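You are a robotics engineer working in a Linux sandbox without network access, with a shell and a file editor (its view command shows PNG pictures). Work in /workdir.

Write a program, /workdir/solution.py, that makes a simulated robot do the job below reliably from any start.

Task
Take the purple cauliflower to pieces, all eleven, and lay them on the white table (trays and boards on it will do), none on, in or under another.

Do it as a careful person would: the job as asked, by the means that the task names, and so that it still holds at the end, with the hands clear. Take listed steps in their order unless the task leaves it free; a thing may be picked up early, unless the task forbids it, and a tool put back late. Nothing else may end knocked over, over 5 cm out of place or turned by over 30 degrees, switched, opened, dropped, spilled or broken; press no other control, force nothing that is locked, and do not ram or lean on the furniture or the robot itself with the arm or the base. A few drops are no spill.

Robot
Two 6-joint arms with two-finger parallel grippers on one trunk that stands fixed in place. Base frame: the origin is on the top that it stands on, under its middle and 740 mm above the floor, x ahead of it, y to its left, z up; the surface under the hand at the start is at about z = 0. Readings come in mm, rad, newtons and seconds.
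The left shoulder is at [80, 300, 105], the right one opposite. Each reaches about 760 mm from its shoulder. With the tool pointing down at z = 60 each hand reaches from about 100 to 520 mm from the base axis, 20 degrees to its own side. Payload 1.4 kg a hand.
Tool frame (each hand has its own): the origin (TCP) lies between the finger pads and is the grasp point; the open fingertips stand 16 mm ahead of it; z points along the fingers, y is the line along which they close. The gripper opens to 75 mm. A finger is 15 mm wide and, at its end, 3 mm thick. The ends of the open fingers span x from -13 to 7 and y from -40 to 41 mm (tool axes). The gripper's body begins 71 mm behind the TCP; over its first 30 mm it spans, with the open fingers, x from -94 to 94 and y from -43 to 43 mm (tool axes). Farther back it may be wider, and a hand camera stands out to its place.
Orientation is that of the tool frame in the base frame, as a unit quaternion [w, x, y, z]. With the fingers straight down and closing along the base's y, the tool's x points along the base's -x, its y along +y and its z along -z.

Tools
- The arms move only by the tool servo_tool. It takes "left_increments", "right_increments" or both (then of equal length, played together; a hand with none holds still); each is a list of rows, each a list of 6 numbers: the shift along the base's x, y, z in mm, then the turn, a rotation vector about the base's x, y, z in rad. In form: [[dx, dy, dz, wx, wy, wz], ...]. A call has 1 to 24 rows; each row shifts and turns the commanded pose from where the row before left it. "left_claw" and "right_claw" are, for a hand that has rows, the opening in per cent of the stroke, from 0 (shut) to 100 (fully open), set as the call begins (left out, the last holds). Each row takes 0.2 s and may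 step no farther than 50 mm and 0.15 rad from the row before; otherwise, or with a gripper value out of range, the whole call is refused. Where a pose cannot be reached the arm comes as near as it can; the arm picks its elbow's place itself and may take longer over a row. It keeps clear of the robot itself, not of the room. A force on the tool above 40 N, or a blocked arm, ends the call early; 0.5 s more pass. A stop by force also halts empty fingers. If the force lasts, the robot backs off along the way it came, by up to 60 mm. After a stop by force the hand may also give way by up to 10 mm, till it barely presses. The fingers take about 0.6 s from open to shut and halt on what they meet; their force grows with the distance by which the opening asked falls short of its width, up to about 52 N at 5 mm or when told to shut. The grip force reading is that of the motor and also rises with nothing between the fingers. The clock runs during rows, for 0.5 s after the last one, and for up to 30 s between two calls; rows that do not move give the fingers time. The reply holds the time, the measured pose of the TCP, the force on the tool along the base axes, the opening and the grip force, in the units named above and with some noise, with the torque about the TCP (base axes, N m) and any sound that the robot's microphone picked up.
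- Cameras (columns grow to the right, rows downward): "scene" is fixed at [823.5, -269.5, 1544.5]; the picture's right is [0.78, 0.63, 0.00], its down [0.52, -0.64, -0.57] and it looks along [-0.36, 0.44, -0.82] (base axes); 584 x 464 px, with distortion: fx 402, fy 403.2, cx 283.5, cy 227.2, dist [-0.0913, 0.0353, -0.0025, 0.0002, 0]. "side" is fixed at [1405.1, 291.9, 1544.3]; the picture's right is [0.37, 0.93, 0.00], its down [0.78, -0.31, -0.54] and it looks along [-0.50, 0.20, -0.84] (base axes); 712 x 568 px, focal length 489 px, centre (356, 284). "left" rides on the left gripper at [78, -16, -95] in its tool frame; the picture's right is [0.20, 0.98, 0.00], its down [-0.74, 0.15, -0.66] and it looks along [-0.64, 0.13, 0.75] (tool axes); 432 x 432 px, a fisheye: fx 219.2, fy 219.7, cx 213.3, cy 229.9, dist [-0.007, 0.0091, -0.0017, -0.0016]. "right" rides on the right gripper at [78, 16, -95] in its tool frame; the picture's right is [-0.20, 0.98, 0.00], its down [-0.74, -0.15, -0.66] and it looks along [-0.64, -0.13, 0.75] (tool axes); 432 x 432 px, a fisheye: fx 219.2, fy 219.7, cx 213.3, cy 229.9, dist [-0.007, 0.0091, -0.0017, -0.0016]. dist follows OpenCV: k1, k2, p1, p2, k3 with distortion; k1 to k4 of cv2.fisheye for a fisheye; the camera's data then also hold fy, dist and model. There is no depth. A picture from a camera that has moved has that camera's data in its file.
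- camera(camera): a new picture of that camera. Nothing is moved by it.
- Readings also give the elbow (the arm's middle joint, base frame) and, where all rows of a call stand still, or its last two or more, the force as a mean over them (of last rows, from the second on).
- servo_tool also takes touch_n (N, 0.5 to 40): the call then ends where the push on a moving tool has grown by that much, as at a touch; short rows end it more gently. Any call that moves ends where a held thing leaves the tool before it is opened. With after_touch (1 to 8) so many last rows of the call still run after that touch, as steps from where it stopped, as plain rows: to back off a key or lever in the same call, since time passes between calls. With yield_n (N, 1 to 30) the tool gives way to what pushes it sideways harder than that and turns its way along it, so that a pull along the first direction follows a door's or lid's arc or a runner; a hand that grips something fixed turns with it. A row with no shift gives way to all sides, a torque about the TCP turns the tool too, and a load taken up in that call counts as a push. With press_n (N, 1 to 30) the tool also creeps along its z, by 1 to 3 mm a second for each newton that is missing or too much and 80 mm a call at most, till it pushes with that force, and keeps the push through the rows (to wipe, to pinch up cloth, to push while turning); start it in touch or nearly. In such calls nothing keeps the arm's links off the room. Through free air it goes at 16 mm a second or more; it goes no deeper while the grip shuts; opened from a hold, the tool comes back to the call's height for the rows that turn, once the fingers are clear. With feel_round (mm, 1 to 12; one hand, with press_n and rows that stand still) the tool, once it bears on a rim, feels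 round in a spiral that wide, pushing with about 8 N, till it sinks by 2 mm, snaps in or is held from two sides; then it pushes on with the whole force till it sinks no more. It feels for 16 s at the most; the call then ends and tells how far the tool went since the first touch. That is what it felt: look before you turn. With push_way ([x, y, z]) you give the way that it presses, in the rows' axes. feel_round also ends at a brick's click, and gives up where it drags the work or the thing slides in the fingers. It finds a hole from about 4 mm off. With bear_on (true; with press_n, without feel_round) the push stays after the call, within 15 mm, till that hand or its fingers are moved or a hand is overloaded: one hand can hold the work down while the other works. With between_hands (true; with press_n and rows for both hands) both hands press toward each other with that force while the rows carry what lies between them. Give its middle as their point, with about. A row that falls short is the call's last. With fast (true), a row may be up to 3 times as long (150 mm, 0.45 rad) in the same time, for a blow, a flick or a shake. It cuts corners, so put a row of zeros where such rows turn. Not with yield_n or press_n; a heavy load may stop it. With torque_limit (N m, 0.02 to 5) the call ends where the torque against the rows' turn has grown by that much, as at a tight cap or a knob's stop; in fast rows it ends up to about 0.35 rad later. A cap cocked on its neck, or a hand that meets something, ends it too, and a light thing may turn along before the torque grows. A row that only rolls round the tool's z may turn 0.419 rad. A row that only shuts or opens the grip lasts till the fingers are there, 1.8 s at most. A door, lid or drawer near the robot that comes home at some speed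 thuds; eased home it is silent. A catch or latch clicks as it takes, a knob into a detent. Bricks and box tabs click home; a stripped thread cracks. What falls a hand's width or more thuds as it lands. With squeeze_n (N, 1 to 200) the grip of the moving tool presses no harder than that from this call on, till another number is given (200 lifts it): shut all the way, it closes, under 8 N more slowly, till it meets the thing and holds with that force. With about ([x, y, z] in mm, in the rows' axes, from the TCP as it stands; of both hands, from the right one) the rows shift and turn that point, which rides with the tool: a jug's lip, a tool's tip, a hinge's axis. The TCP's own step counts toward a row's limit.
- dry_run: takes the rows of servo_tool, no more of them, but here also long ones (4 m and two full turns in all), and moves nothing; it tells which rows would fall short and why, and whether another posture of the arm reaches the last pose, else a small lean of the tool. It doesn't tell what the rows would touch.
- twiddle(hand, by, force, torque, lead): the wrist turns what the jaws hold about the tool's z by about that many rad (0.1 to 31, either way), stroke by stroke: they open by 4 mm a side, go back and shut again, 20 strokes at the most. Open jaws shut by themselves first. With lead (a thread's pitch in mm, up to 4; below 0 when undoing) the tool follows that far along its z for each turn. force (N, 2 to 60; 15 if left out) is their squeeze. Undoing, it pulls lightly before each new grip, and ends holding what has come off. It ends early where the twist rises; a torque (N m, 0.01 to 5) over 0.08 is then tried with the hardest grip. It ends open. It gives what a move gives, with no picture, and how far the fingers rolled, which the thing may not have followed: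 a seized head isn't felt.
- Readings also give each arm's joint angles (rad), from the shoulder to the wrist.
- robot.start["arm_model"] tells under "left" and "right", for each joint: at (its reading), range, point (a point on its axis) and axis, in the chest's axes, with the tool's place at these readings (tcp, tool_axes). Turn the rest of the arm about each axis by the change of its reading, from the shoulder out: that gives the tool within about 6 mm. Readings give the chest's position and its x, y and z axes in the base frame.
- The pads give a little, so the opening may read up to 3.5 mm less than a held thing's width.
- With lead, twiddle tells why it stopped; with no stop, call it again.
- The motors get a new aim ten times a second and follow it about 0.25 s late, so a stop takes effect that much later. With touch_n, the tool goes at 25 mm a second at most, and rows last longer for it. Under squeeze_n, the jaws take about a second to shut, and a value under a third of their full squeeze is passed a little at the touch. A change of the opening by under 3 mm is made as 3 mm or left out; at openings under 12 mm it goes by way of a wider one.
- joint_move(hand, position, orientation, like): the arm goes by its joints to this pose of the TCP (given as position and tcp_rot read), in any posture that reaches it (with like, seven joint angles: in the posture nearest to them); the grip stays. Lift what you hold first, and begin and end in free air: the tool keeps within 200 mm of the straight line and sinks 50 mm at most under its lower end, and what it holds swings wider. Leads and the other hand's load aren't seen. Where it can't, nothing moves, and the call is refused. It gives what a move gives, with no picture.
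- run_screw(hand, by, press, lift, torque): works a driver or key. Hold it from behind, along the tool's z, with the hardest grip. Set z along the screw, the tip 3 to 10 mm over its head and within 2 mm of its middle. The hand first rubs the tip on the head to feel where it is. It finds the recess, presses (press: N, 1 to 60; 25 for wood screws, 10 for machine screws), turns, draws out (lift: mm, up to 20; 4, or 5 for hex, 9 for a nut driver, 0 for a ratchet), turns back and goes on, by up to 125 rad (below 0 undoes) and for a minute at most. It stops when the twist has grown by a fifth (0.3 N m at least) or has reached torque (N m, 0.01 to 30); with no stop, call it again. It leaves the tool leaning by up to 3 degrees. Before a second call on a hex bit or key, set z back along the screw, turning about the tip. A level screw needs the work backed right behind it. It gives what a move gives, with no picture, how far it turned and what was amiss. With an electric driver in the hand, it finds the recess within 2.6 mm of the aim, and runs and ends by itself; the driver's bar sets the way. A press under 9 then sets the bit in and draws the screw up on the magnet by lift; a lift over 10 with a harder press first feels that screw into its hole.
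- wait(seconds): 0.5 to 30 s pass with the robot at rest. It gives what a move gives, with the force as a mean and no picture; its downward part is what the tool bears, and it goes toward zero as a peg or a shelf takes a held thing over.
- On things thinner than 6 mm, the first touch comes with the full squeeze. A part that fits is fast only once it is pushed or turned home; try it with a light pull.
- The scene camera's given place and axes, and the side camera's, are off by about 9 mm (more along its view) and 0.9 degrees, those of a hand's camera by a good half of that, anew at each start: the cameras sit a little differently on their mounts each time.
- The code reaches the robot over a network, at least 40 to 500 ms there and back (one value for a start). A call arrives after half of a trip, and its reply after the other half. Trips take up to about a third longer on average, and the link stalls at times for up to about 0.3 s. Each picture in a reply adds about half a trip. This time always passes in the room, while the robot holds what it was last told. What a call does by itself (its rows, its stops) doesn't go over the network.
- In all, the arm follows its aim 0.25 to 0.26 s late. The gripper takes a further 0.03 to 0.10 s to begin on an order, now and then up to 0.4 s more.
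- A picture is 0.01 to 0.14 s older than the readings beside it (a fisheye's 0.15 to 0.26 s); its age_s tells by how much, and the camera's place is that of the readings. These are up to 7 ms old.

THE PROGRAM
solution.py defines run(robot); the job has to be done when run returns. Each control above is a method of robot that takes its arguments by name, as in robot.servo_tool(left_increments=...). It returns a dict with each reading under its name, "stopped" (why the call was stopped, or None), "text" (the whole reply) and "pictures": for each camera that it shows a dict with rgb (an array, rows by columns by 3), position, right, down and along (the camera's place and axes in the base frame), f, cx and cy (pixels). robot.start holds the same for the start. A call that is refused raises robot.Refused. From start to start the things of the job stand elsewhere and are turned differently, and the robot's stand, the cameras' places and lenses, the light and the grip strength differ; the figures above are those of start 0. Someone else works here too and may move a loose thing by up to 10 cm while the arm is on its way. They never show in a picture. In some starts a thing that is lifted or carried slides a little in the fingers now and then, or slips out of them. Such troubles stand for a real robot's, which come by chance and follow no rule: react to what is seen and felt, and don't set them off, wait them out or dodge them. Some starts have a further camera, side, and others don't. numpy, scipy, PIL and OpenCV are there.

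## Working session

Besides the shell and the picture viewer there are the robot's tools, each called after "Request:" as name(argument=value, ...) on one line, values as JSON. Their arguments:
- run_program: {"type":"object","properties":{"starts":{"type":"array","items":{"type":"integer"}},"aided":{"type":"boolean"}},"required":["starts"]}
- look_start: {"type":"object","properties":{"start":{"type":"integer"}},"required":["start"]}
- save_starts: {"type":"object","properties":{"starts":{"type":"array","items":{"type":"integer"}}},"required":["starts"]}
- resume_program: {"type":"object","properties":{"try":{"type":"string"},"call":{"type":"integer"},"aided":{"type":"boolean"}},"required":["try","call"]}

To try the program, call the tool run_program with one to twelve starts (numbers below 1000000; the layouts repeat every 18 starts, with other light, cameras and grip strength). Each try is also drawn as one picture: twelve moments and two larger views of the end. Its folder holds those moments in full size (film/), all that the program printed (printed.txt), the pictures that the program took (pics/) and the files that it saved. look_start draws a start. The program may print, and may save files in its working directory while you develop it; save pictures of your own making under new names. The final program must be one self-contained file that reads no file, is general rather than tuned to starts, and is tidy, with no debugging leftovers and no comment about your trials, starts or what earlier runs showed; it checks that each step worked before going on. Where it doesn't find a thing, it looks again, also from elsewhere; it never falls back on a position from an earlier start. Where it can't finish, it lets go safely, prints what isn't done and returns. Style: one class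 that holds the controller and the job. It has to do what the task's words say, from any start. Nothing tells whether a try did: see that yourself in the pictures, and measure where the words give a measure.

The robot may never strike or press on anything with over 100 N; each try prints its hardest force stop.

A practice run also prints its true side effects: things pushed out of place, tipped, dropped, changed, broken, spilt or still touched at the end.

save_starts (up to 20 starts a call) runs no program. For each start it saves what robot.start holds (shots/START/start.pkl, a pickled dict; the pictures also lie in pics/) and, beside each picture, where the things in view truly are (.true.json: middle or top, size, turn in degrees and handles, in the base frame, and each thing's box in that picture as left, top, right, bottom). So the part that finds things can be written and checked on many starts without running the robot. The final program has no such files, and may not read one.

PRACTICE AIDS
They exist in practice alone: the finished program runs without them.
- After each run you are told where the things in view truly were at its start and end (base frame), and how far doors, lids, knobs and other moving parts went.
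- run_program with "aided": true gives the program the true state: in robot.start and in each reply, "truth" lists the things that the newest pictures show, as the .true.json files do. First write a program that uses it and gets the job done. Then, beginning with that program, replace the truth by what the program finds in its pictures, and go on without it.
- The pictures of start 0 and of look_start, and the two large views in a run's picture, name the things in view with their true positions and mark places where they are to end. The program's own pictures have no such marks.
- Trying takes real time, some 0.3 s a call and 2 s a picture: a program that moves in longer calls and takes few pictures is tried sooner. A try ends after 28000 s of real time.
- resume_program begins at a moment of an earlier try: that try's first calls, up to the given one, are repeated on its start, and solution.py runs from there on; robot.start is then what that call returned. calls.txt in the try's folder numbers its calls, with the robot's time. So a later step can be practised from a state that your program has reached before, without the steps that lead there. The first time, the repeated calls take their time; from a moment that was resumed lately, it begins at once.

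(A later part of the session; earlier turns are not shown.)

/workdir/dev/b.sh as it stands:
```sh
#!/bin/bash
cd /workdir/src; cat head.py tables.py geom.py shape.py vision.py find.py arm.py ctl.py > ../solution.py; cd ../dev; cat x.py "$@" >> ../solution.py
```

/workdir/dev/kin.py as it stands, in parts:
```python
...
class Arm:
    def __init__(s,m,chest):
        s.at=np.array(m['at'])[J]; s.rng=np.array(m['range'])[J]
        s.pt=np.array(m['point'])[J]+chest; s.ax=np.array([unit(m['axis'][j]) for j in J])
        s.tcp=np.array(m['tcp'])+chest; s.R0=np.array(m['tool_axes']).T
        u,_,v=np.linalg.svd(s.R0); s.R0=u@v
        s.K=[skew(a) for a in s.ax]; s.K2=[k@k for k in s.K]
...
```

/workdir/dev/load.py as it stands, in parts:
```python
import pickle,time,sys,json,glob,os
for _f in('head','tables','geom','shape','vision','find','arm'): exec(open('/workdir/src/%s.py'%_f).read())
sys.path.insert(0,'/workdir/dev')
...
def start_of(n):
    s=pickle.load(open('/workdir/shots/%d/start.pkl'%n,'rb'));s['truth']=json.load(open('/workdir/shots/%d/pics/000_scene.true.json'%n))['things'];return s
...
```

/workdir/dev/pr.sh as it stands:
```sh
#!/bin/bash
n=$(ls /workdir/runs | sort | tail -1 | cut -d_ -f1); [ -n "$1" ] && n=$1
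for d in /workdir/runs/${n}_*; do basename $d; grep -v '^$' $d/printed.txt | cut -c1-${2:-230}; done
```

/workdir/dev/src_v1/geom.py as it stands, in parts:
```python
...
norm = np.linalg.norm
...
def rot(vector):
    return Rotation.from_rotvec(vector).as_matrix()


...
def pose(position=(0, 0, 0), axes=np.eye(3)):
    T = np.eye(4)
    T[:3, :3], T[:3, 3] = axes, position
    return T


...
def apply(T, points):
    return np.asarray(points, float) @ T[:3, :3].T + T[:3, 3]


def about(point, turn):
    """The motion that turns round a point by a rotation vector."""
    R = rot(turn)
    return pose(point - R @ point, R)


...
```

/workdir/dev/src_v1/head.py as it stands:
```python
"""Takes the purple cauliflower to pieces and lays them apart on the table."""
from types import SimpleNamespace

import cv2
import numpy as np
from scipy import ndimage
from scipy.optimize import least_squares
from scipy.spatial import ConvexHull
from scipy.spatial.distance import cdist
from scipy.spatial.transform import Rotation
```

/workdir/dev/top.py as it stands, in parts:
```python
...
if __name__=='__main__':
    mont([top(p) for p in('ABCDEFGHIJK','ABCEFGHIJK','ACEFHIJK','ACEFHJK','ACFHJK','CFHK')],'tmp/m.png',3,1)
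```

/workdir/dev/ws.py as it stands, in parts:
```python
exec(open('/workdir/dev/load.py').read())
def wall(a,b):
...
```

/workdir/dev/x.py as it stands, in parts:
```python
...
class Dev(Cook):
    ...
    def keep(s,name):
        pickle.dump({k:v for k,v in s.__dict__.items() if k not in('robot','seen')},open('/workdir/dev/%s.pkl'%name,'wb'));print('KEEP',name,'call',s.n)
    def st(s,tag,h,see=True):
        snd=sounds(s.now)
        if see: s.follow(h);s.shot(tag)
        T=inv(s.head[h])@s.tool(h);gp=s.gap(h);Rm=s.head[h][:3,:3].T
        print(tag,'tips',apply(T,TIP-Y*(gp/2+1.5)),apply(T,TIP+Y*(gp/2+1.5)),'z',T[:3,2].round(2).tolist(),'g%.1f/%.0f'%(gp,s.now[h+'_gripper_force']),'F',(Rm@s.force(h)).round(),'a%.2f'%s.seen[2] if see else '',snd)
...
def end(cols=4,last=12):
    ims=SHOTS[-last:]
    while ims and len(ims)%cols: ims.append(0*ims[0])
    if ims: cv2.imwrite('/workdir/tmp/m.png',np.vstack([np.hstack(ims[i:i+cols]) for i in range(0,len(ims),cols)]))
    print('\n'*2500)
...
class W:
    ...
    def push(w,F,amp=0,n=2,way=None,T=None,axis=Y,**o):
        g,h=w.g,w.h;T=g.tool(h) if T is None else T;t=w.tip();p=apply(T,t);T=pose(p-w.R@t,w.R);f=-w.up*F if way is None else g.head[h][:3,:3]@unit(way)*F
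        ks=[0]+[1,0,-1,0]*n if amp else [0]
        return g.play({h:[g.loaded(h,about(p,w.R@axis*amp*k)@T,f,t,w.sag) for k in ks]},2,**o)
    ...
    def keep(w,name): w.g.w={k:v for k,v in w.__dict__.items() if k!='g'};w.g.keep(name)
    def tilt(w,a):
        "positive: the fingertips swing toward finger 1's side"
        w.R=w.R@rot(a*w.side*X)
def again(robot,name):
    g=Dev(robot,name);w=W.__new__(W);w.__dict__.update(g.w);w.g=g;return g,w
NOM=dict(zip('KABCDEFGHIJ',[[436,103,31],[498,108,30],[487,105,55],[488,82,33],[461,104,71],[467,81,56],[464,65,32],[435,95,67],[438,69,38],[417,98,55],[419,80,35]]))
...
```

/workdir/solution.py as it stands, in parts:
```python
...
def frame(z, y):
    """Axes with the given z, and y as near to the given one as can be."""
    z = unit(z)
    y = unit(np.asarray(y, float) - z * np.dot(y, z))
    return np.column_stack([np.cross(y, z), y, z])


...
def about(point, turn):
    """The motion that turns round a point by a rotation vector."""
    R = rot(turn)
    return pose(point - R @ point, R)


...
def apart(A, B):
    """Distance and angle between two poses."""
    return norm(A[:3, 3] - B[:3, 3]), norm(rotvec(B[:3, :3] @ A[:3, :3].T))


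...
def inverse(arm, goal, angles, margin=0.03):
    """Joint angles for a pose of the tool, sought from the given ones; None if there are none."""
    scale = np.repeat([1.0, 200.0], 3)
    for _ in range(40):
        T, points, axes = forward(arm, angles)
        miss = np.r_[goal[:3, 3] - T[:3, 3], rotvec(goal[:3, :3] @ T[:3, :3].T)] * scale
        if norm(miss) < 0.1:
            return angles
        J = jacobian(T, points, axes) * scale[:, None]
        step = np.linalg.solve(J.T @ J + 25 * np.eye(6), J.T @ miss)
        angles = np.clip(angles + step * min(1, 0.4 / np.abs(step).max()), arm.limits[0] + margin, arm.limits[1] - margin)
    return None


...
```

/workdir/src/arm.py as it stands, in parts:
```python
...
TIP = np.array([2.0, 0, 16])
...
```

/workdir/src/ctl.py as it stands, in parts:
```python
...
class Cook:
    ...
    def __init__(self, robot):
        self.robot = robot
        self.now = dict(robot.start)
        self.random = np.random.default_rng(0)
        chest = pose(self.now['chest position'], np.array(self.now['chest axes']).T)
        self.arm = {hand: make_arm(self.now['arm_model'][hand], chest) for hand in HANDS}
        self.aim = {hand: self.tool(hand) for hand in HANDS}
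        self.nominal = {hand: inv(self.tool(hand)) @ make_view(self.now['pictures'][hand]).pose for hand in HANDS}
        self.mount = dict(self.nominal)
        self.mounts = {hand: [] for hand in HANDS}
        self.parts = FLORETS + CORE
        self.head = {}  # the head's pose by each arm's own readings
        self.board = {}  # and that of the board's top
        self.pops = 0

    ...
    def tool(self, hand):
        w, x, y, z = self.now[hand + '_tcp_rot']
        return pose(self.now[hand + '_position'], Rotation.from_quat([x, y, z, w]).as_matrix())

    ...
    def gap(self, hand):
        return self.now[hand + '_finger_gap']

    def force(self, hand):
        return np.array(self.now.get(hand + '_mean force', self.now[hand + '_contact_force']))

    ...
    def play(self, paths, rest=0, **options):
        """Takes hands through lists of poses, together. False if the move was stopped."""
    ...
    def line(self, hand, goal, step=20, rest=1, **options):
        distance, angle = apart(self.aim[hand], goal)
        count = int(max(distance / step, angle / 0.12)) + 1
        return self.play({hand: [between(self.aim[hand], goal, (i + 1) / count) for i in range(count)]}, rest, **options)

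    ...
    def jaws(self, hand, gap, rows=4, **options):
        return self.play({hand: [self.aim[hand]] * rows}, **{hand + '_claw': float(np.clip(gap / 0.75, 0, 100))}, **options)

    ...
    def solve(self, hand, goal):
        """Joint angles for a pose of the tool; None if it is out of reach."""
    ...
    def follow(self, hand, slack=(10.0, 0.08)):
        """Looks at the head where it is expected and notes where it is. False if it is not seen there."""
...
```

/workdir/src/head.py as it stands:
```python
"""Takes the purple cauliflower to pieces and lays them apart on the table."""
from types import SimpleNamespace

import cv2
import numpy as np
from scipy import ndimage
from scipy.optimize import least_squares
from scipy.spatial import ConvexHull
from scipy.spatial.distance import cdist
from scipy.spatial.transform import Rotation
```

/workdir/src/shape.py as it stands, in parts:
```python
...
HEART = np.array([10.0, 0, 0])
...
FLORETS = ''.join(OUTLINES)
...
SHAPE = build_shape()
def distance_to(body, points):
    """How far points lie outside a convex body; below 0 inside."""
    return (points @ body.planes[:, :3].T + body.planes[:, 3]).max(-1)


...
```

View /workdir/tmp/m.png

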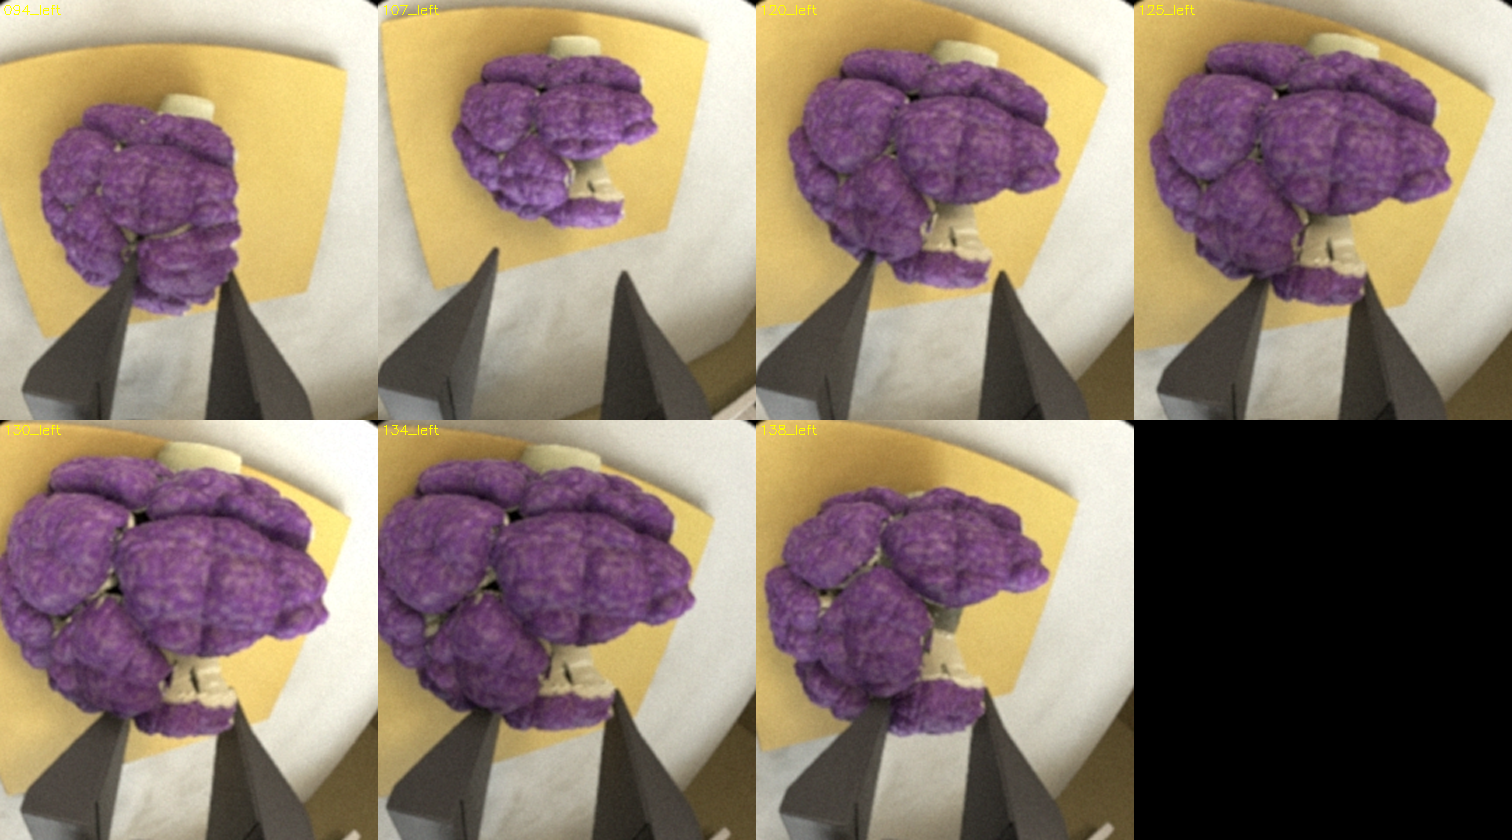

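```bash
cd /workdir; cat >> dev/x.py <<'E'
def rel(g):
    "offsets of the pieces from their seats, by a rigid fit"
    t=[x for x in g.now.get('truth',[]) if 'purple' in x['name']]
    if len(t)<11: print('    only',len(t));return
    P=np.array([x['centre'] for x in t],float);N=np.array(list(NOM.values()),float);w=np.array([k in g.parts for k in NOM])*1.0;w0=w.copy()
    for _ in range(12):
        a,b=np.average(N,0,w),np.average(P,0,w);R=Rotation.align_vectors(P-b,N-a,w)[0].as_matrix();d=(P-b)@R-(N-a);w=w0/(1+(norm(d,axis=1)/1.0)**2)
    d=d@rot(np.radians(4)*Z)
    print('    tilt %.0f z%.0f'%(np.degrees(np.arccos(R[2,2])),P[0,2]),' '.join('%s%s/%d'%(k,v.round().astype(int).tolist(),x['yaw']-t[0]['yaw']) for k,v,x in zip(NOM,d,t) if k in g.parts and (norm(v)>1.5 or abs(x['yaw']-t[0]['yaw'])>1)))
def out(w,d=25):
    g,h=w.g,w.h;u=-g.tool(h)[:3,2];A=g.aim[h];p=apply(A,TIP)
    g.play({h:[pose(u*(i+1)*d/16)@about(p,A[:3,:3]@(Y*.12*np.sin(i*np.pi/2)))@A for i in range(13)]+[pose(u*d)@A]},2)
E
cat > dev/f3.py <<'E'
def run(robot):
    g,w=again(robot,'c0_B');h='left';g.follow(h);rel(g)
    w.push(0);g.jaws(h,g.gap(h)+10,4);g.st('open',h);rel(g)
    out(w,40);g.st('out',h);rel(g)
    w=W(g,h,'G',[-19,-8,70],[0.21,0.1,-0.98],[-0.97,0.14,-0.21],27);g.jaws(h,0,8,squeeze_n=12);g.st('shut',h);rel(g)
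    for k in range(2): g.line(h,pose(Z*15)@g.aim[h],3);g.st('up',h);rel(g)
    end(4,4)
E
dev/b.sh f3.py
```

```text
(no output)
```

Request:
resume_program(try="067_start0", call=101, aided=true)

```text
start 0: the program ran to its end; ended at 198 s after 26 calls; force stops 0; side effects: floret p1 is still touched; floret p2 is still touched; floret p3 is still touched; picture: runs/068_start0/film.png
truly, at the start (base frame, mm): white table top [468.0, -45.0, 0.0], turned 0.0 degrees; purple cauliflower middle [436.0, 103.0, 31.0], turned 4.0 degrees; purple floret middle [498.0, 108.0, 30.0], turned 4.0 degrees; purple floret middle [487.0, 105.0, 55.0], turned 4.0 degrees; purple floret middle [488.0, 82.0, 33.0], turned 4.0 degrees; purple floret middle [461.0, 104.0, 71.0], turned 4.0 degrees; purple floret middle [467.0, 81.0, 56.0], turned 4.0 degrees; purple floret middle [464.0, 65.0, 32.0], turned 4.0 degrees; purple floret middle [435.0, 95.0, 67.0], turned 4.0 degrees; purple floret middle [438.0, 69.0, 38.0], turned 4.0 degrees; purple floret middle [417.0, 98.0, 55.0], turned 4.0 degrees; purple floret middle [419.0, 80.0, 35.0], turned 4.0 degrees; yellow parts board middle [458.0, 87.0, 6.0], turned -176.0 degrees
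truly, at the end (base frame, mm): white table top [468.0, -45.0, 0.0], turned 0.0 degrees; purple cauliflower middle [337.0, 109.0, 61.0], turned 21.0 degrees; purple floret middle [385.0, 126.0, 95.0], turned 21.0 degrees; purple floret middle [361.0, 137.0, 103.0], turned 21.0 degrees; purple floret middle [369.0, 107.0, 106.0], turned 17.0 degrees; purple floret middle [387.0, 297.0, 27.0], turned -97.0 degrees; purple floret middle [338.0, 115.0, 105.0], turned 21.0 degrees; purple floret middle [344.0, 87.0, 101.0], turned 18.0 degrees; purple floret middle [312.0, 126.0, 82.0], turned 21.0 degrees; purple floret middle [323.0, 89.0, 86.0], turned 19.0 degrees; purple floret middle [307.0, 116.0, 63.0], turned 21.0 degrees; purple floret middle [315.0, 90.0, 66.0], turned 21.0 degrees; yellow parts board middle [458.0, 87.0, 6.0], turned -176.0 degrees
```

```bash
cd /workdir; dev/pr.sh
```

```text
068_start0
    tilt 3 z33 C[-1, -1, 0]/-5 F[-1, 1, 0]/-4 H[0, 0, 0]/-3
open tips [ 57.8 -29.7  26.2] [58.4 14.8 56. ] z [-0.02, 0.56, -0.83] g50.6/0 F [-0. -1.  4.] a0.70 
    tilt 2 z32 C[-2, -2, -1]/-7 F[-2, 0, 0]/-6 H[-1, -1, 0]/-4
out tips [ 55.2 -26.7  35. ] [58.8 19.6 62.1] z [0.02, 0.5, -0.86] g50.8/1 F [-2. -1. -3.] a0.46 
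    tilt 9 z36 C[-2, -3, -1]/-8 F[-2, -1, 0]/-6 H[-1, 0, 1]/-3
G press tips [ 16.  -25.5  69.7] [-23.6 -19.8  62.3] z [0.19, 0.05, -0.98] g37.7/7 F [-0.  0.  0.] a0.25 
shut tips [ 15.7 -25.3  69.2] [-23.1 -19.8  61.9] z [0.19, 0.05, -0.98] g36.8/8 F [-0.  0.  1.] a0.23 
    tilt 60 z46 C[0, 0, 0]/-3 F[-2, 0, 1]/-2
up tips [ 11.6 -30.5  72. ] [-27.3 -25.1  65.4] z [0.17, 0.03, -0.99] g36.8/8 F [-1. -2. -2.] a0.26 
    tilt 61 z47 C[1, 0, 0]/-3 F[-2, 0, 0]/-2 H[-2, 0, 1]/-1
up tips [ 11.5 -30.1  85.6] [-27.3 -24.7  79. ] z [0.17, 0.02, -0.99] g36.8/9 F [-2. -2. -3.] a0.30 
    tilt 61 z61 C[0, 1, 0]/-4 F[-2, -1, 0]/-3 H[-1, 0, 1]/-2
```

```bash
cd /workdir; cat > dev/f3.py <<'E'
def run(robot):
    g=Dev(robot,'c0_noD');h='left'
    w=W(g,h,'B',[57,-46,44],[-0.02,0.45,-0.89],[0.03,-0.89,-0.45],50)
    g.jaws(h,0,8,squeeze_n=7)
    w.push(12,.14);g.st('wig',h);rel(g);w.keep('c0_B1')
    g.jaws(h,g.gap(h)+10,4);g.st('open',h);rel(g)
    for k in range(4):
        w.tilt(0.08);w.push(14,.1,1);g.st('tilt',h);rel(g)
    end(4,4)
E
dev/b.sh f3.py
```

```text
(no output)
```

Request:
resume_program(try="067_start0", call=79, aided=true)

```text
start 0: the program ran to its end; ended at 142 s after 27 calls; force stops 0; side effects: floret p1 is still touched; floret p2 is still touched; floret p3 is still touched; picture: runs/069_start0/film.png
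truly, at the start (base frame, mm): white table top [468.0, -45.0, 0.0], turned 0.0 degrees; purple cauliflower middle [436.0, 103.0, 31.0], turned 4.0 degrees; purple floret middle [498.0, 108.0, 30.0], turned 4.0 degrees; purple floret middle [487.0, 105.0, 55.0], turned 4.0 degrees; purple floret middle [488.0, 82.0, 33.0], turned 4.0 degrees; purple floret middle [461.0, 104.0, 71.0], turned 4.0 degrees; purple floret middle [467.0, 81.0, 56.0], turned 4.0 degrees; purple floret middle [464.0, 65.0, 32.0], turned 4.0 degrees; purple floret middle [435.0, 95.0, 67.0], turned 4.0 degrees; purple floret middle [438.0, 69.0, 38.0], turned 4.0 degrees; purple floret middle [417.0, 98.0, 55.0], turned 4.0 degrees; purple floret middle [419.0, 80.0, 35.0], turned 4.0 degrees; yellow parts board middle [458.0, 87.0, 6.0], turned -176.0 degrees
truly, at the end (base frame, mm): white table top [468.0, -45.0, 0.0], turned 0.0 degrees; purple cauliflower middle [432.0, 125.0, 33.0], turned -86.0 degrees; purple floret middle [437.0, 63.0, 29.0], turned -86.0 degrees; purple floret middle [435.0, 73.0, 54.0], turned -86.0 degrees; purple floret middle [411.0, 74.0, 31.0], turned -87.0 degrees; purple floret middle [387.0, 297.0, 27.0], turned -97.0 degrees; purple floret middle [410.0, 94.0, 56.0], turned -86.0 degrees; purple floret middle [395.0, 98.0, 32.0], turned -86.0 degrees; purple floret middle [424.0, 125.0, 69.0], turned -86.0 degrees; purple floret middle [398.0, 123.0, 39.0], turned -86.0 degrees; purple floret middle [427.0, 143.0, 57.0], turned -86.0 degrees; purple floret middle [409.0, 142.0, 36.0], turned -86.0 degrees; yellow parts board middle [458.0, 87.0, 6.0], turned -176.0 degrees
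```

```bash
cd /workdir; dev/pr.sh
```

```text
069_start0
B press tips [ 58.2 -48.5  42.1] [57.3  5.  68.7] z [-0.02, 0.45, -0.89] g56.8/0 F [ 1. -1.  6.] a0.69 
wig tips [ 59.9 -32.7  33.2] [59.1  5.4 53.1] z [-0.02, 0.46, -0.89] g40.0/7 F [-1. -1. 10.] a0.62 
    tilt 1 z32 C[0, 0, 0]/-2
KEEP c0_B1 call 96
open tips [ 59.6 -36.2  30.5] [58.9 10.6 54.7] z [-0.03, 0.46, -0.89] g49.7/0 F [-0. -0. 10.] a0.67 
    tilt 0 z31 C[0, -2, -1]/-3
tilt tips [ 59.7 -32.2  26. ] [59.3 11.5 54.7] z [-0.01, 0.55, -0.84] g49.2/0 F [-1.  0. 14.] a0.66 heard: snap
    tilt 0 z31 C[0, 0, -1]/-2
tilt tips [ 59.5 -31.4  26.3] [59.2 10.1 58. ] z [-0.01, 0.61, -0.79] g49.2/0 F [-1. -1. 16.] a0.68 
    tilt 1 z32 C[0, 0, -1]/-2
tilt tips [ 59.  -30.8  26.5] [59.4  7.7 61.4] z [-0.01, 0.67, -0.74] g49.0/0 F [-1. -2. 17.] a0.68 
    tilt 2 z32 
tilt tips [ 58.8 -29.8  27.3] [57.9  6.  65. ] z [-0.03, 0.72, -0.69] g49.0/0 F [-2. -2. 17.] a0.70 heard: pop
    tilt 3 z33 
```

```bash
cd /workdir; cat > src/geom.py <<'E'


# ---------------------------------------------------------------- geometry

X, Y, Z = np.eye(3)
inv = np.linalg.inv
norm = np.linalg.norm


def unit(v):
    v = np.asarray(v, float)
    return v / (norm(v, axis=-1, keepdims=True) + 1e-12)


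def dot(a, b):
    return (a * b).sum(-1)


def rot(vector):
    return Rotation.from_rotvec(vector).as_matrix()


def rotvec(matrix):
    return Rotation.from_matrix(matrix[..., :3, :3]).as_rotvec()


def pose(position=(0, 0, 0), axes=np.eye(3)):
    T = np.zeros(np.broadcast_shapes(np.shape(position)[:-1], np.shape(axes)[:-2]) + (4, 4))
    T[..., :3, :3], T[..., :3, 3], T[..., 3, 3] = axes, position, 1
    return T


def frame(z, y):
    """Axes with the given z, and y as near to the given one as can be."""
    z = unit(z)
    y = unit(y - z * dot(y, z)[..., None])
    return np.stack([np.cross(y, z), y, z + 0 * y], -1)


def square(axes):
    u, _, v = np.linalg.svd(np.asarray(axes, float))
    return u @ v


def apply(T, points):
    """Carries one point or a list of points by one pose or by each of a list of poses."""
    points = np.asarray(points, float)
    shift = T[..., None, :3, 3] if T.ndim > 2 and points.ndim > 1 else T[..., :3, 3]
    return points @ np.swapaxes(T[..., :3, :3], -1, -2) + shift


def about(point, turn):
    """The motion that turns round a point by a rotation vector."""
    R = rot(turn)
    return pose(point - R @ point, R)


def between(A, B, share):
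    turn = rotvec(B[:3, :3] @ A[:3, :3].T)
    return pose(A[:3, 3] + share * (B[:3, 3] - A[:3, 3]), rot(share * turn) @ A[:3, :3])


def apart(A, B):
    """Distance and angle between two poses."""
    return norm(A[:3, 3] - B[:3, 3]), norm(rotvec(B[:3, :3] @ A[:3, :3].T))


def back(T, distance):
    return T @ pose(-distance * Z)
E
cat > src/arm.py <<'E'


# ---------------------------------------------------------------- the arms

HANDS = ('left', 'right')
JOINTS = [0, 1, 3, 4, 5, 6]
STIFFNESS = np.array([80e3, 80e3, 80e3, 10e3, 10e3, 10e3])  # N mm for each rad that a joint is off its aim
TIP = np.array([2.0, 0, 16])
FLIP = pose(axes=rot(np.pi * Z))


def make_arm(model, chest):
    axes = unit(np.array(model['axis'])[JOINTS]) @ chest[:3, :3].T
    points = apply(chest, np.array(model['point'])[JOINTS])
    tool = chest @ pose(model['tcp'], square(np.array(model['tool_axes']).T))
    wrist = points[5] + axes[5] * dot(points[4] - points[5], axes[5])
    arm = SimpleNamespace(
        home=np.array(model['at'])[JOINTS], limits=np.array(model['range'])[JOINTS].T, axes=axes, points=points, tool=tool,
        cross=np.array([np.cross(np.eye(3), axis) for axis in axes]), wrist=apply(inv(tool), wrist),
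        lengths=norm(np.diff(np.vstack([points[1:4], wrist]), axis=0), axis=1))
    arm.zero = bearings(arm, tool)
    arm.signs = np.sign(np.diag(bearings(arm, forward(arm, arm.home + 0.1 * np.eye(6))[0]) - arm.zero))
    return arm


def forward(arm, angles):
    """The tool's pose, and a point and the direction of each joint's axis, for one posture or many."""
    change = (angles - arm.home)[..., None, None]
    turns = np.eye(3) + np.sin(change) * arm.cross + (1 - np.cos(change)) * (arm.cross @ arm.cross)
    R, shift, points, axes = np.eye(3), 0, np.empty(angles.shape + (3,)), np.empty(angles.shape + (3,))
    for i in range(6):
        points[..., i, :], axes[..., i, :] = R @ arm.points[i] + shift, R @ arm.axes[i]
        R = R @ turns[..., i, :, :]
        shift = points[..., i, :] - R @ arm.points[i]
    return pose(shift, R) @ arm.tool, points, axes


def bearings(arm, T):
    """The six angles that a pose of the tool asks of an ideal arm; the elbow is overstretched if it is too far."""
    wrist, z = apply(T, arm.wrist) - arm.points[0], T[..., :3, 2]
    ahead = unit(wrist * [1, 1, 0])
    aside = np.cross(Z, ahead)
    hand = unit(z - aside * dot(z, aside)[..., None])
    upper, fore, short = arm.lengths
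    shoulder = arm.points[1] - arm.points[0]
    out = dot(wrist - short * hand, ahead) - norm(shoulder[:2])
    up = wrist[..., 2] - short * hand[..., 2] - shoulder[2]
    bend = np.arccos(np.clip((out ** 2 + up ** 2 - upper ** 2 - fore ** 2) / (2 * upper * fore), -1, 1))
    lift = np.arctan2(up, out) + np.arctan2(fore * np.sin(bend), upper + fore * np.cos(bend))
    pitch = np.arctan2(dot(hand, ahead), -hand[..., 2]) - lift + bend
    hinge = np.cross(aside, hand)
    roll = np.arctan2(dot(T[..., :3, 1], hinge), dot(T[..., :3, 0], hinge))
    return np.stack([np.arctan2(ahead[..., 1], ahead[..., 0]), lift, np.where(bend > 0.45, bend, -9), pitch,
                     np.arcsin(dot(z, aside).clip(-1, 1)), roll], -1)


def posture(arm, T):
    """Rough joint angles for one pose or many, and how far inside their limits they lie."""
    angles = arm.home + arm.signs * (bearings(arm, T) - arm.zero)
    return angles, np.minimum(angles - arm.limits[0] - [0, 0, 0, 0, 0.2, 0], arm.limits[1] - [0, 0, 0, 0, 0.2, 0] - angles).min(-1)


def jacobian(T, points, axes):
    return np.vstack([np.cross(axes, T[:3, 3] - points).T, axes.T])


def inverse(arm, goal, angles, margin=0.03):
    """Joint angles for a pose of the tool, sought from the given ones; None if there are none."""
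    scale = np.repeat([1.0, 200.0], 3)
    for _ in range(40):
        T, points, axes = forward(arm, angles)
        miss = np.r_[goal[:3, 3] - T[:3, 3], rotvec(goal[:3, :3] @ T[:3, :3].T)] * scale
        if norm(miss) < 0.1:
            return angles
        J = jacobian(T, points, axes) * scale[:, None]
        step = np.linalg.solve(J.T @ J + 25 * np.eye(6), J.T @ miss)
        angles = np.clip(angles + step * min(1, 0.4 / np.abs(step).max()), arm.limits[0] + margin, arm.limits[1] - margin)
    return None


def strain(arm, angles, point, force):
    """How far the joints' aims must lie ahead for the hand to exert a force at a point (both in the base frame)."""
    _, points, axes = forward(arm, angles)
    return dot(np.cross(axes, point[..., None, :] - points), force[..., None, :]) / STIFFNESS


def finger_points(gap):
    """Points on the two fingers, in the tool's frame."""
    outline = np.array([(7, 16), (2, 16), (-3, 16), (8, 6), (-2, 6), (-12, 6), (9, -5), (-6, -5), (-21, -4), (11, -18),
                        (-10, -20), (-31, -15), (-40, -25), (11, -32), (-60, -38), (-30, -45), (11, -60), (-95, -54)], float)
    thick = np.interp(-outline[:, 1], [-16, 8, 42, 70], [3, 5, 28, 15])
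    points = np.vstack([np.c_[outline[:, 0], side * (1e-3 + share * thick), outline[:, 1]] for side in (-1, 1) for share in (0, 1)])
    return points + np.sign(points * Y) * np.asarray(gap)[..., None, None] / 2


def palm_points(camera):
    """Points on the rest of a gripper, with its camera."""
    ring = np.radians(np.arange(0, 360, 45))
    points = [[(x, y, z) for x in (-90, -55, -22, 10) for y in (-50, 0, 50) for z in (-82, -65)]]
    points += [np.c_[36 * np.cos(ring) - 44.5, 36 * np.sin(ring), np.full(8, z)] for z in (-100, -135, -170, -205)]
    points.append([camera * share + (1 - share) * np.array([10, 0, -110]) for share in (0, 0.35, 0.7)])
    points.append([camera + [2 + x, y, z - 5] for x in (-14, 14) for y in (-14, 14) for z in (-14, 14)])
    return np.vstack(points)


def hand_points(gap, camera):
    return np.vstack([finger_points(gap), palm_points(camera)])
E
cat > src/grips.py <<'E'


# ---------------------------------------------------------------- grips, in the head's frame

GRID_CORNER, GRID_STEP = np.array([-70.0, -110, -24]), 2.0
PAD = np.array([(x, 0, z) for z, edge in ((15, -3), (11, -7), (7, -11), (3, -14), (-2, -19), (-8, -24), (-16, -31))
                for x in np.linspace(7, edge, 4)])


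@functools.lru_cache(None)
def distance_grid(name):
    cells = GRID_CORNER + GRID_STEP * np.moveaxis(np.indices((90, 68, 68)), 0, -1)
    return np.array([distance_to(SHAPE.bodies[name], layer) for layer in cells], np.float32)


def room_in(parts, points):
    """How far points lie from the nearest of some parts, up to 22 mm."""
    grid = functools.reduce(np.minimum, map(distance_grid, parts), np.full((90, 68, 68), 22, np.float32))
    return ndimage.map_coordinates(grid, np.moveaxis((points - GRID_CORNER) / GRID_STEP, -1, 0), order=1, cval=22)


def close_on(name, T):
    """What the pads of tools at T meet when they shut on a part.

    Returns the poses centred on it, its widths, the worse slope under the two pads, and where the pads touch it."""
    planes = SHAPE.bodies[name].planes
    height, slope = apply(T, PAD) @ planes[:, :3].T + planes[:, 3], (T[:, :3, 1] @ planes[:, :3].T)[:, None]
    crossing = -height / np.where(np.abs(slope) < 1e-6, 1e-6, slope)
    far, near = np.where(slope > -1e-6, crossing, 999), np.where(slope > -1e-6, 999, -crossing)
    hit, sides, slopes, touches = far.min(2) + near.min(2) > 0, [], [], []
    for reach in (far, near):
        out = np.where(hit, reach.min(2), -999)
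        share = np.exp(out - out.max(1, keepdims=True))
        share /= share.sum(1, keepdims=True)
        sides.append(out.max(1))
        slopes.append(np.arccos(np.abs(dot(unit((planes[reach.argmin(2), :3] * share[..., None]).sum(1)), T[:, :3, 1])).clip(0, 1)))
        touches.append(share @ PAD)
    return T @ pose(np.outer(sides[0] - sides[1], Y) / 2), sides[0] + sides[1], np.maximum(*slopes), np.stack(touches, 1)


def free_grips(name, parts, random, spread=0.35, count=2500):
    """Grips round a floret for which no finger has to be worked into a seam: poses, openings and faults, best first."""
    axis, body = SHAPE.axis[name], SHAPE.bodies[name]
    R = frame(-axis + random.normal(0, spread, (count, 3)), random.normal(size=(count, 3)))
    centre = HEART + axis * (dot(body.middle - HEART, axis) - 4) + random.normal(0, 4, (count, 3))
    T = pose(centre - R @ [-4, 0, 3], R)
    T, width, slope, touch = (np.concatenate(column) for column in zip(*(close_on(name, some) for some in np.array_split(T, 10))))
    rest = parts.replace(name, '')
    room = np.min([room_in(rest, apply(back(T, way), finger_points(width + extra))).min(1)
                   for way, extra in ((0, 0), (0, 14), (12, 14), (25, 14))], 0)
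    depth = TIP[2] - touch[..., 2].max(1)
    skew = norm(touch[:, 0] - touch[:, 1], axis=1) / width.clip(1, None)
    fault = ((slope / 0.3) ** 2 + (skew / 0.3) ** 2 + (np.maximum(0, 14 - depth) / 4) ** 2 + (np.maximum(0, 5 - room) / 2.5) ** 2
             + (T[:, :3, 1] @ axis / 0.3) ** 2 + 1 + T[:, :3, 2] @ axis)
    good = np.flatnonzero((width > 15) & (width < 60) & (room > 0.5) & (fault < 8))
    good = good[np.argsort(fault[good])]
    return T[good], width[good], fault[good]
E
sed -i 's/^from types import/import functools\nfrom types import/' src/head.py
sed -i "s/'find','arm')/'find','arm','grips')/" dev/load.py; sed -i 's/arm.py ctl.py/arm.py grips.py ctl.py/' dev/b.sh
cat > tmp/a.py <<'E'
exec(open('/workdir/dev/load.py').read())
s=start_of(0);chest=pose(s['chest position'],np.array(s['chest axes']).T);r=np.random.default_rng(0)
for h in HANDS:
    arm=make_arm(s['arm_model'][h],chest);q=r.uniform([-1.5,0,.5,-1.4,.3,-2],[1.5,1.5,2.3,1.4,2.8,2],(2000,6));T=forward(arm,q)[0];p,m=posture(arm,T);print(arm.signs,arm.lengths,arm.wrist,np.percentile(np.abs(p-q),[50,95],axis=0).round(3).tolist())
t=time.time();[distance_grid(n) for n in FLORETS+'K'];print(time.time()-t,[len(b.planes) for b in SHAPE.bodies.values()])
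parts='ACEFHIJK'
for n in 'IAECJHF':
    t=time.time();T,w,f=free_grips(n,parts,r);print(n,parts,len(f),'%.1fs'%(time.time()-t),[(round(f[i],1),round(w[i]),T[i,:3,1].round(1).tolist()) for i in range(min(3,len(f)))]);parts=parts.replace(n,'')
for parts in('ABCEFGHIJK','ACEFGHIJK','ABCEFHIJK','ABCEFHK','ABCEFK'):
    print(parts,[(n,np.round(free_grips(n,parts,r)[2][:1],1).tolist()) for n in parts[:-1]])
E
python3 tmp/a.py
```

```text
[-1. -1.  1. -1.  1.  1.] [264.  252.3  74. ] [ -44.1   -0.1 -166.3] [[0.0, 0.0, 0.0, 0.0, 0.0, 0.0], [0.0, 0.0, 9.367, 0.0, 0.0, 0.0]]
[ 1. -1.  1. -1. -1. -1.] [264.1 252.3  74. ] [ -44.    -0.  -166.3] [[0.0, 0.0, 0.0, 0.0, 0.0, 0.0], [0.0, 0.0, 9.364, 0.0, 0.0, 0.0]]
0.7595272064208984 [90, 116, 110, 72, 100, 88, 96, 92, 78, 76, 42]
I ACEFHIJK 17 0.1s [(np.float64(4.6), 26, [0.9, -0.1, 0.4]), (np.float64(5.6), 37, [0.6, 0.8, 0.2]), (np.float64(6.2), 34, [0.9, 0.3, 0.4])]
A ACEFHJK 341 0.1s [(np.float64(0.6), 37, [-0.1, -0.0, 1.0]), (np.float64(0.7), 37, [0.2, -0.1, -1.0]), (np.float64(0.8), 37, [-0.1, -0.0, 1.0])]
E CEFHJK 0 0.1s []
C CFHJK 459 0.2s [(np.float64(0.3), 44, [-0.2, 0.3, 1.0]), (np.float64(0.3), 43, [-0.2, 0.2, 1.0]), (np.float64(0.3), 44, [-0.2, 0.1, 1.0])]
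J FHJK 88 0.1s [(np.float64(1.2), 45, [-0.0, 0.4, 0.9]), (np.float64(1.5), 46, [-0.0, -0.2, -1.0]), (np.float64(1.9), 44, [-0.1, -0.4, -0.9])]
H FHK 421 0.1s [(np.float64(0.6), 57, [-0.3, -0.2, -0.9]), (np.float64(0.9), 58, [-0.3, -0.2, -0.9]), (np.float64(0.9), 57, [-0.2, -0.2, -1.0])]
F FK 1806 0.1s [(np.float64(0.4), 39, [-1.0, -0.1, 0.2]), (np.float64(0.5), 42, [0.0, 0.2, 1.0]), (np.float64(0.5), 39, [1.0, 0.2, -0.1])]
ABCEFGHIJK [('A', [7.3]), ('B', []), ('C', []), ('E', []), ('F', []), ('G', [7.1]), ('H', []), ('I', []), ('J', [])]
ACEFGHIJK [('A', [0.6]), ('C', [1.6]), ('E', []), ('F', []), ('G', [4.1]), ('H', []), ('I', []), ('J', [])]
ABCEFHIJK [('A', [5.9]), ('B', [6.6]), ('C', []), ('E', []), ('F', []), ('H', [3.2]), ('I', [5.2]), ('J', [])]
ABCEFHK [('A', [5.9]), ('B', []), ('C', []), ('E', []), ('F', []), ('H', [1.8])]
ABCEFK [('A', []), ('B', [7.2]), ('C', []), ('E', [7.1]), ('F', [2.0])]
```

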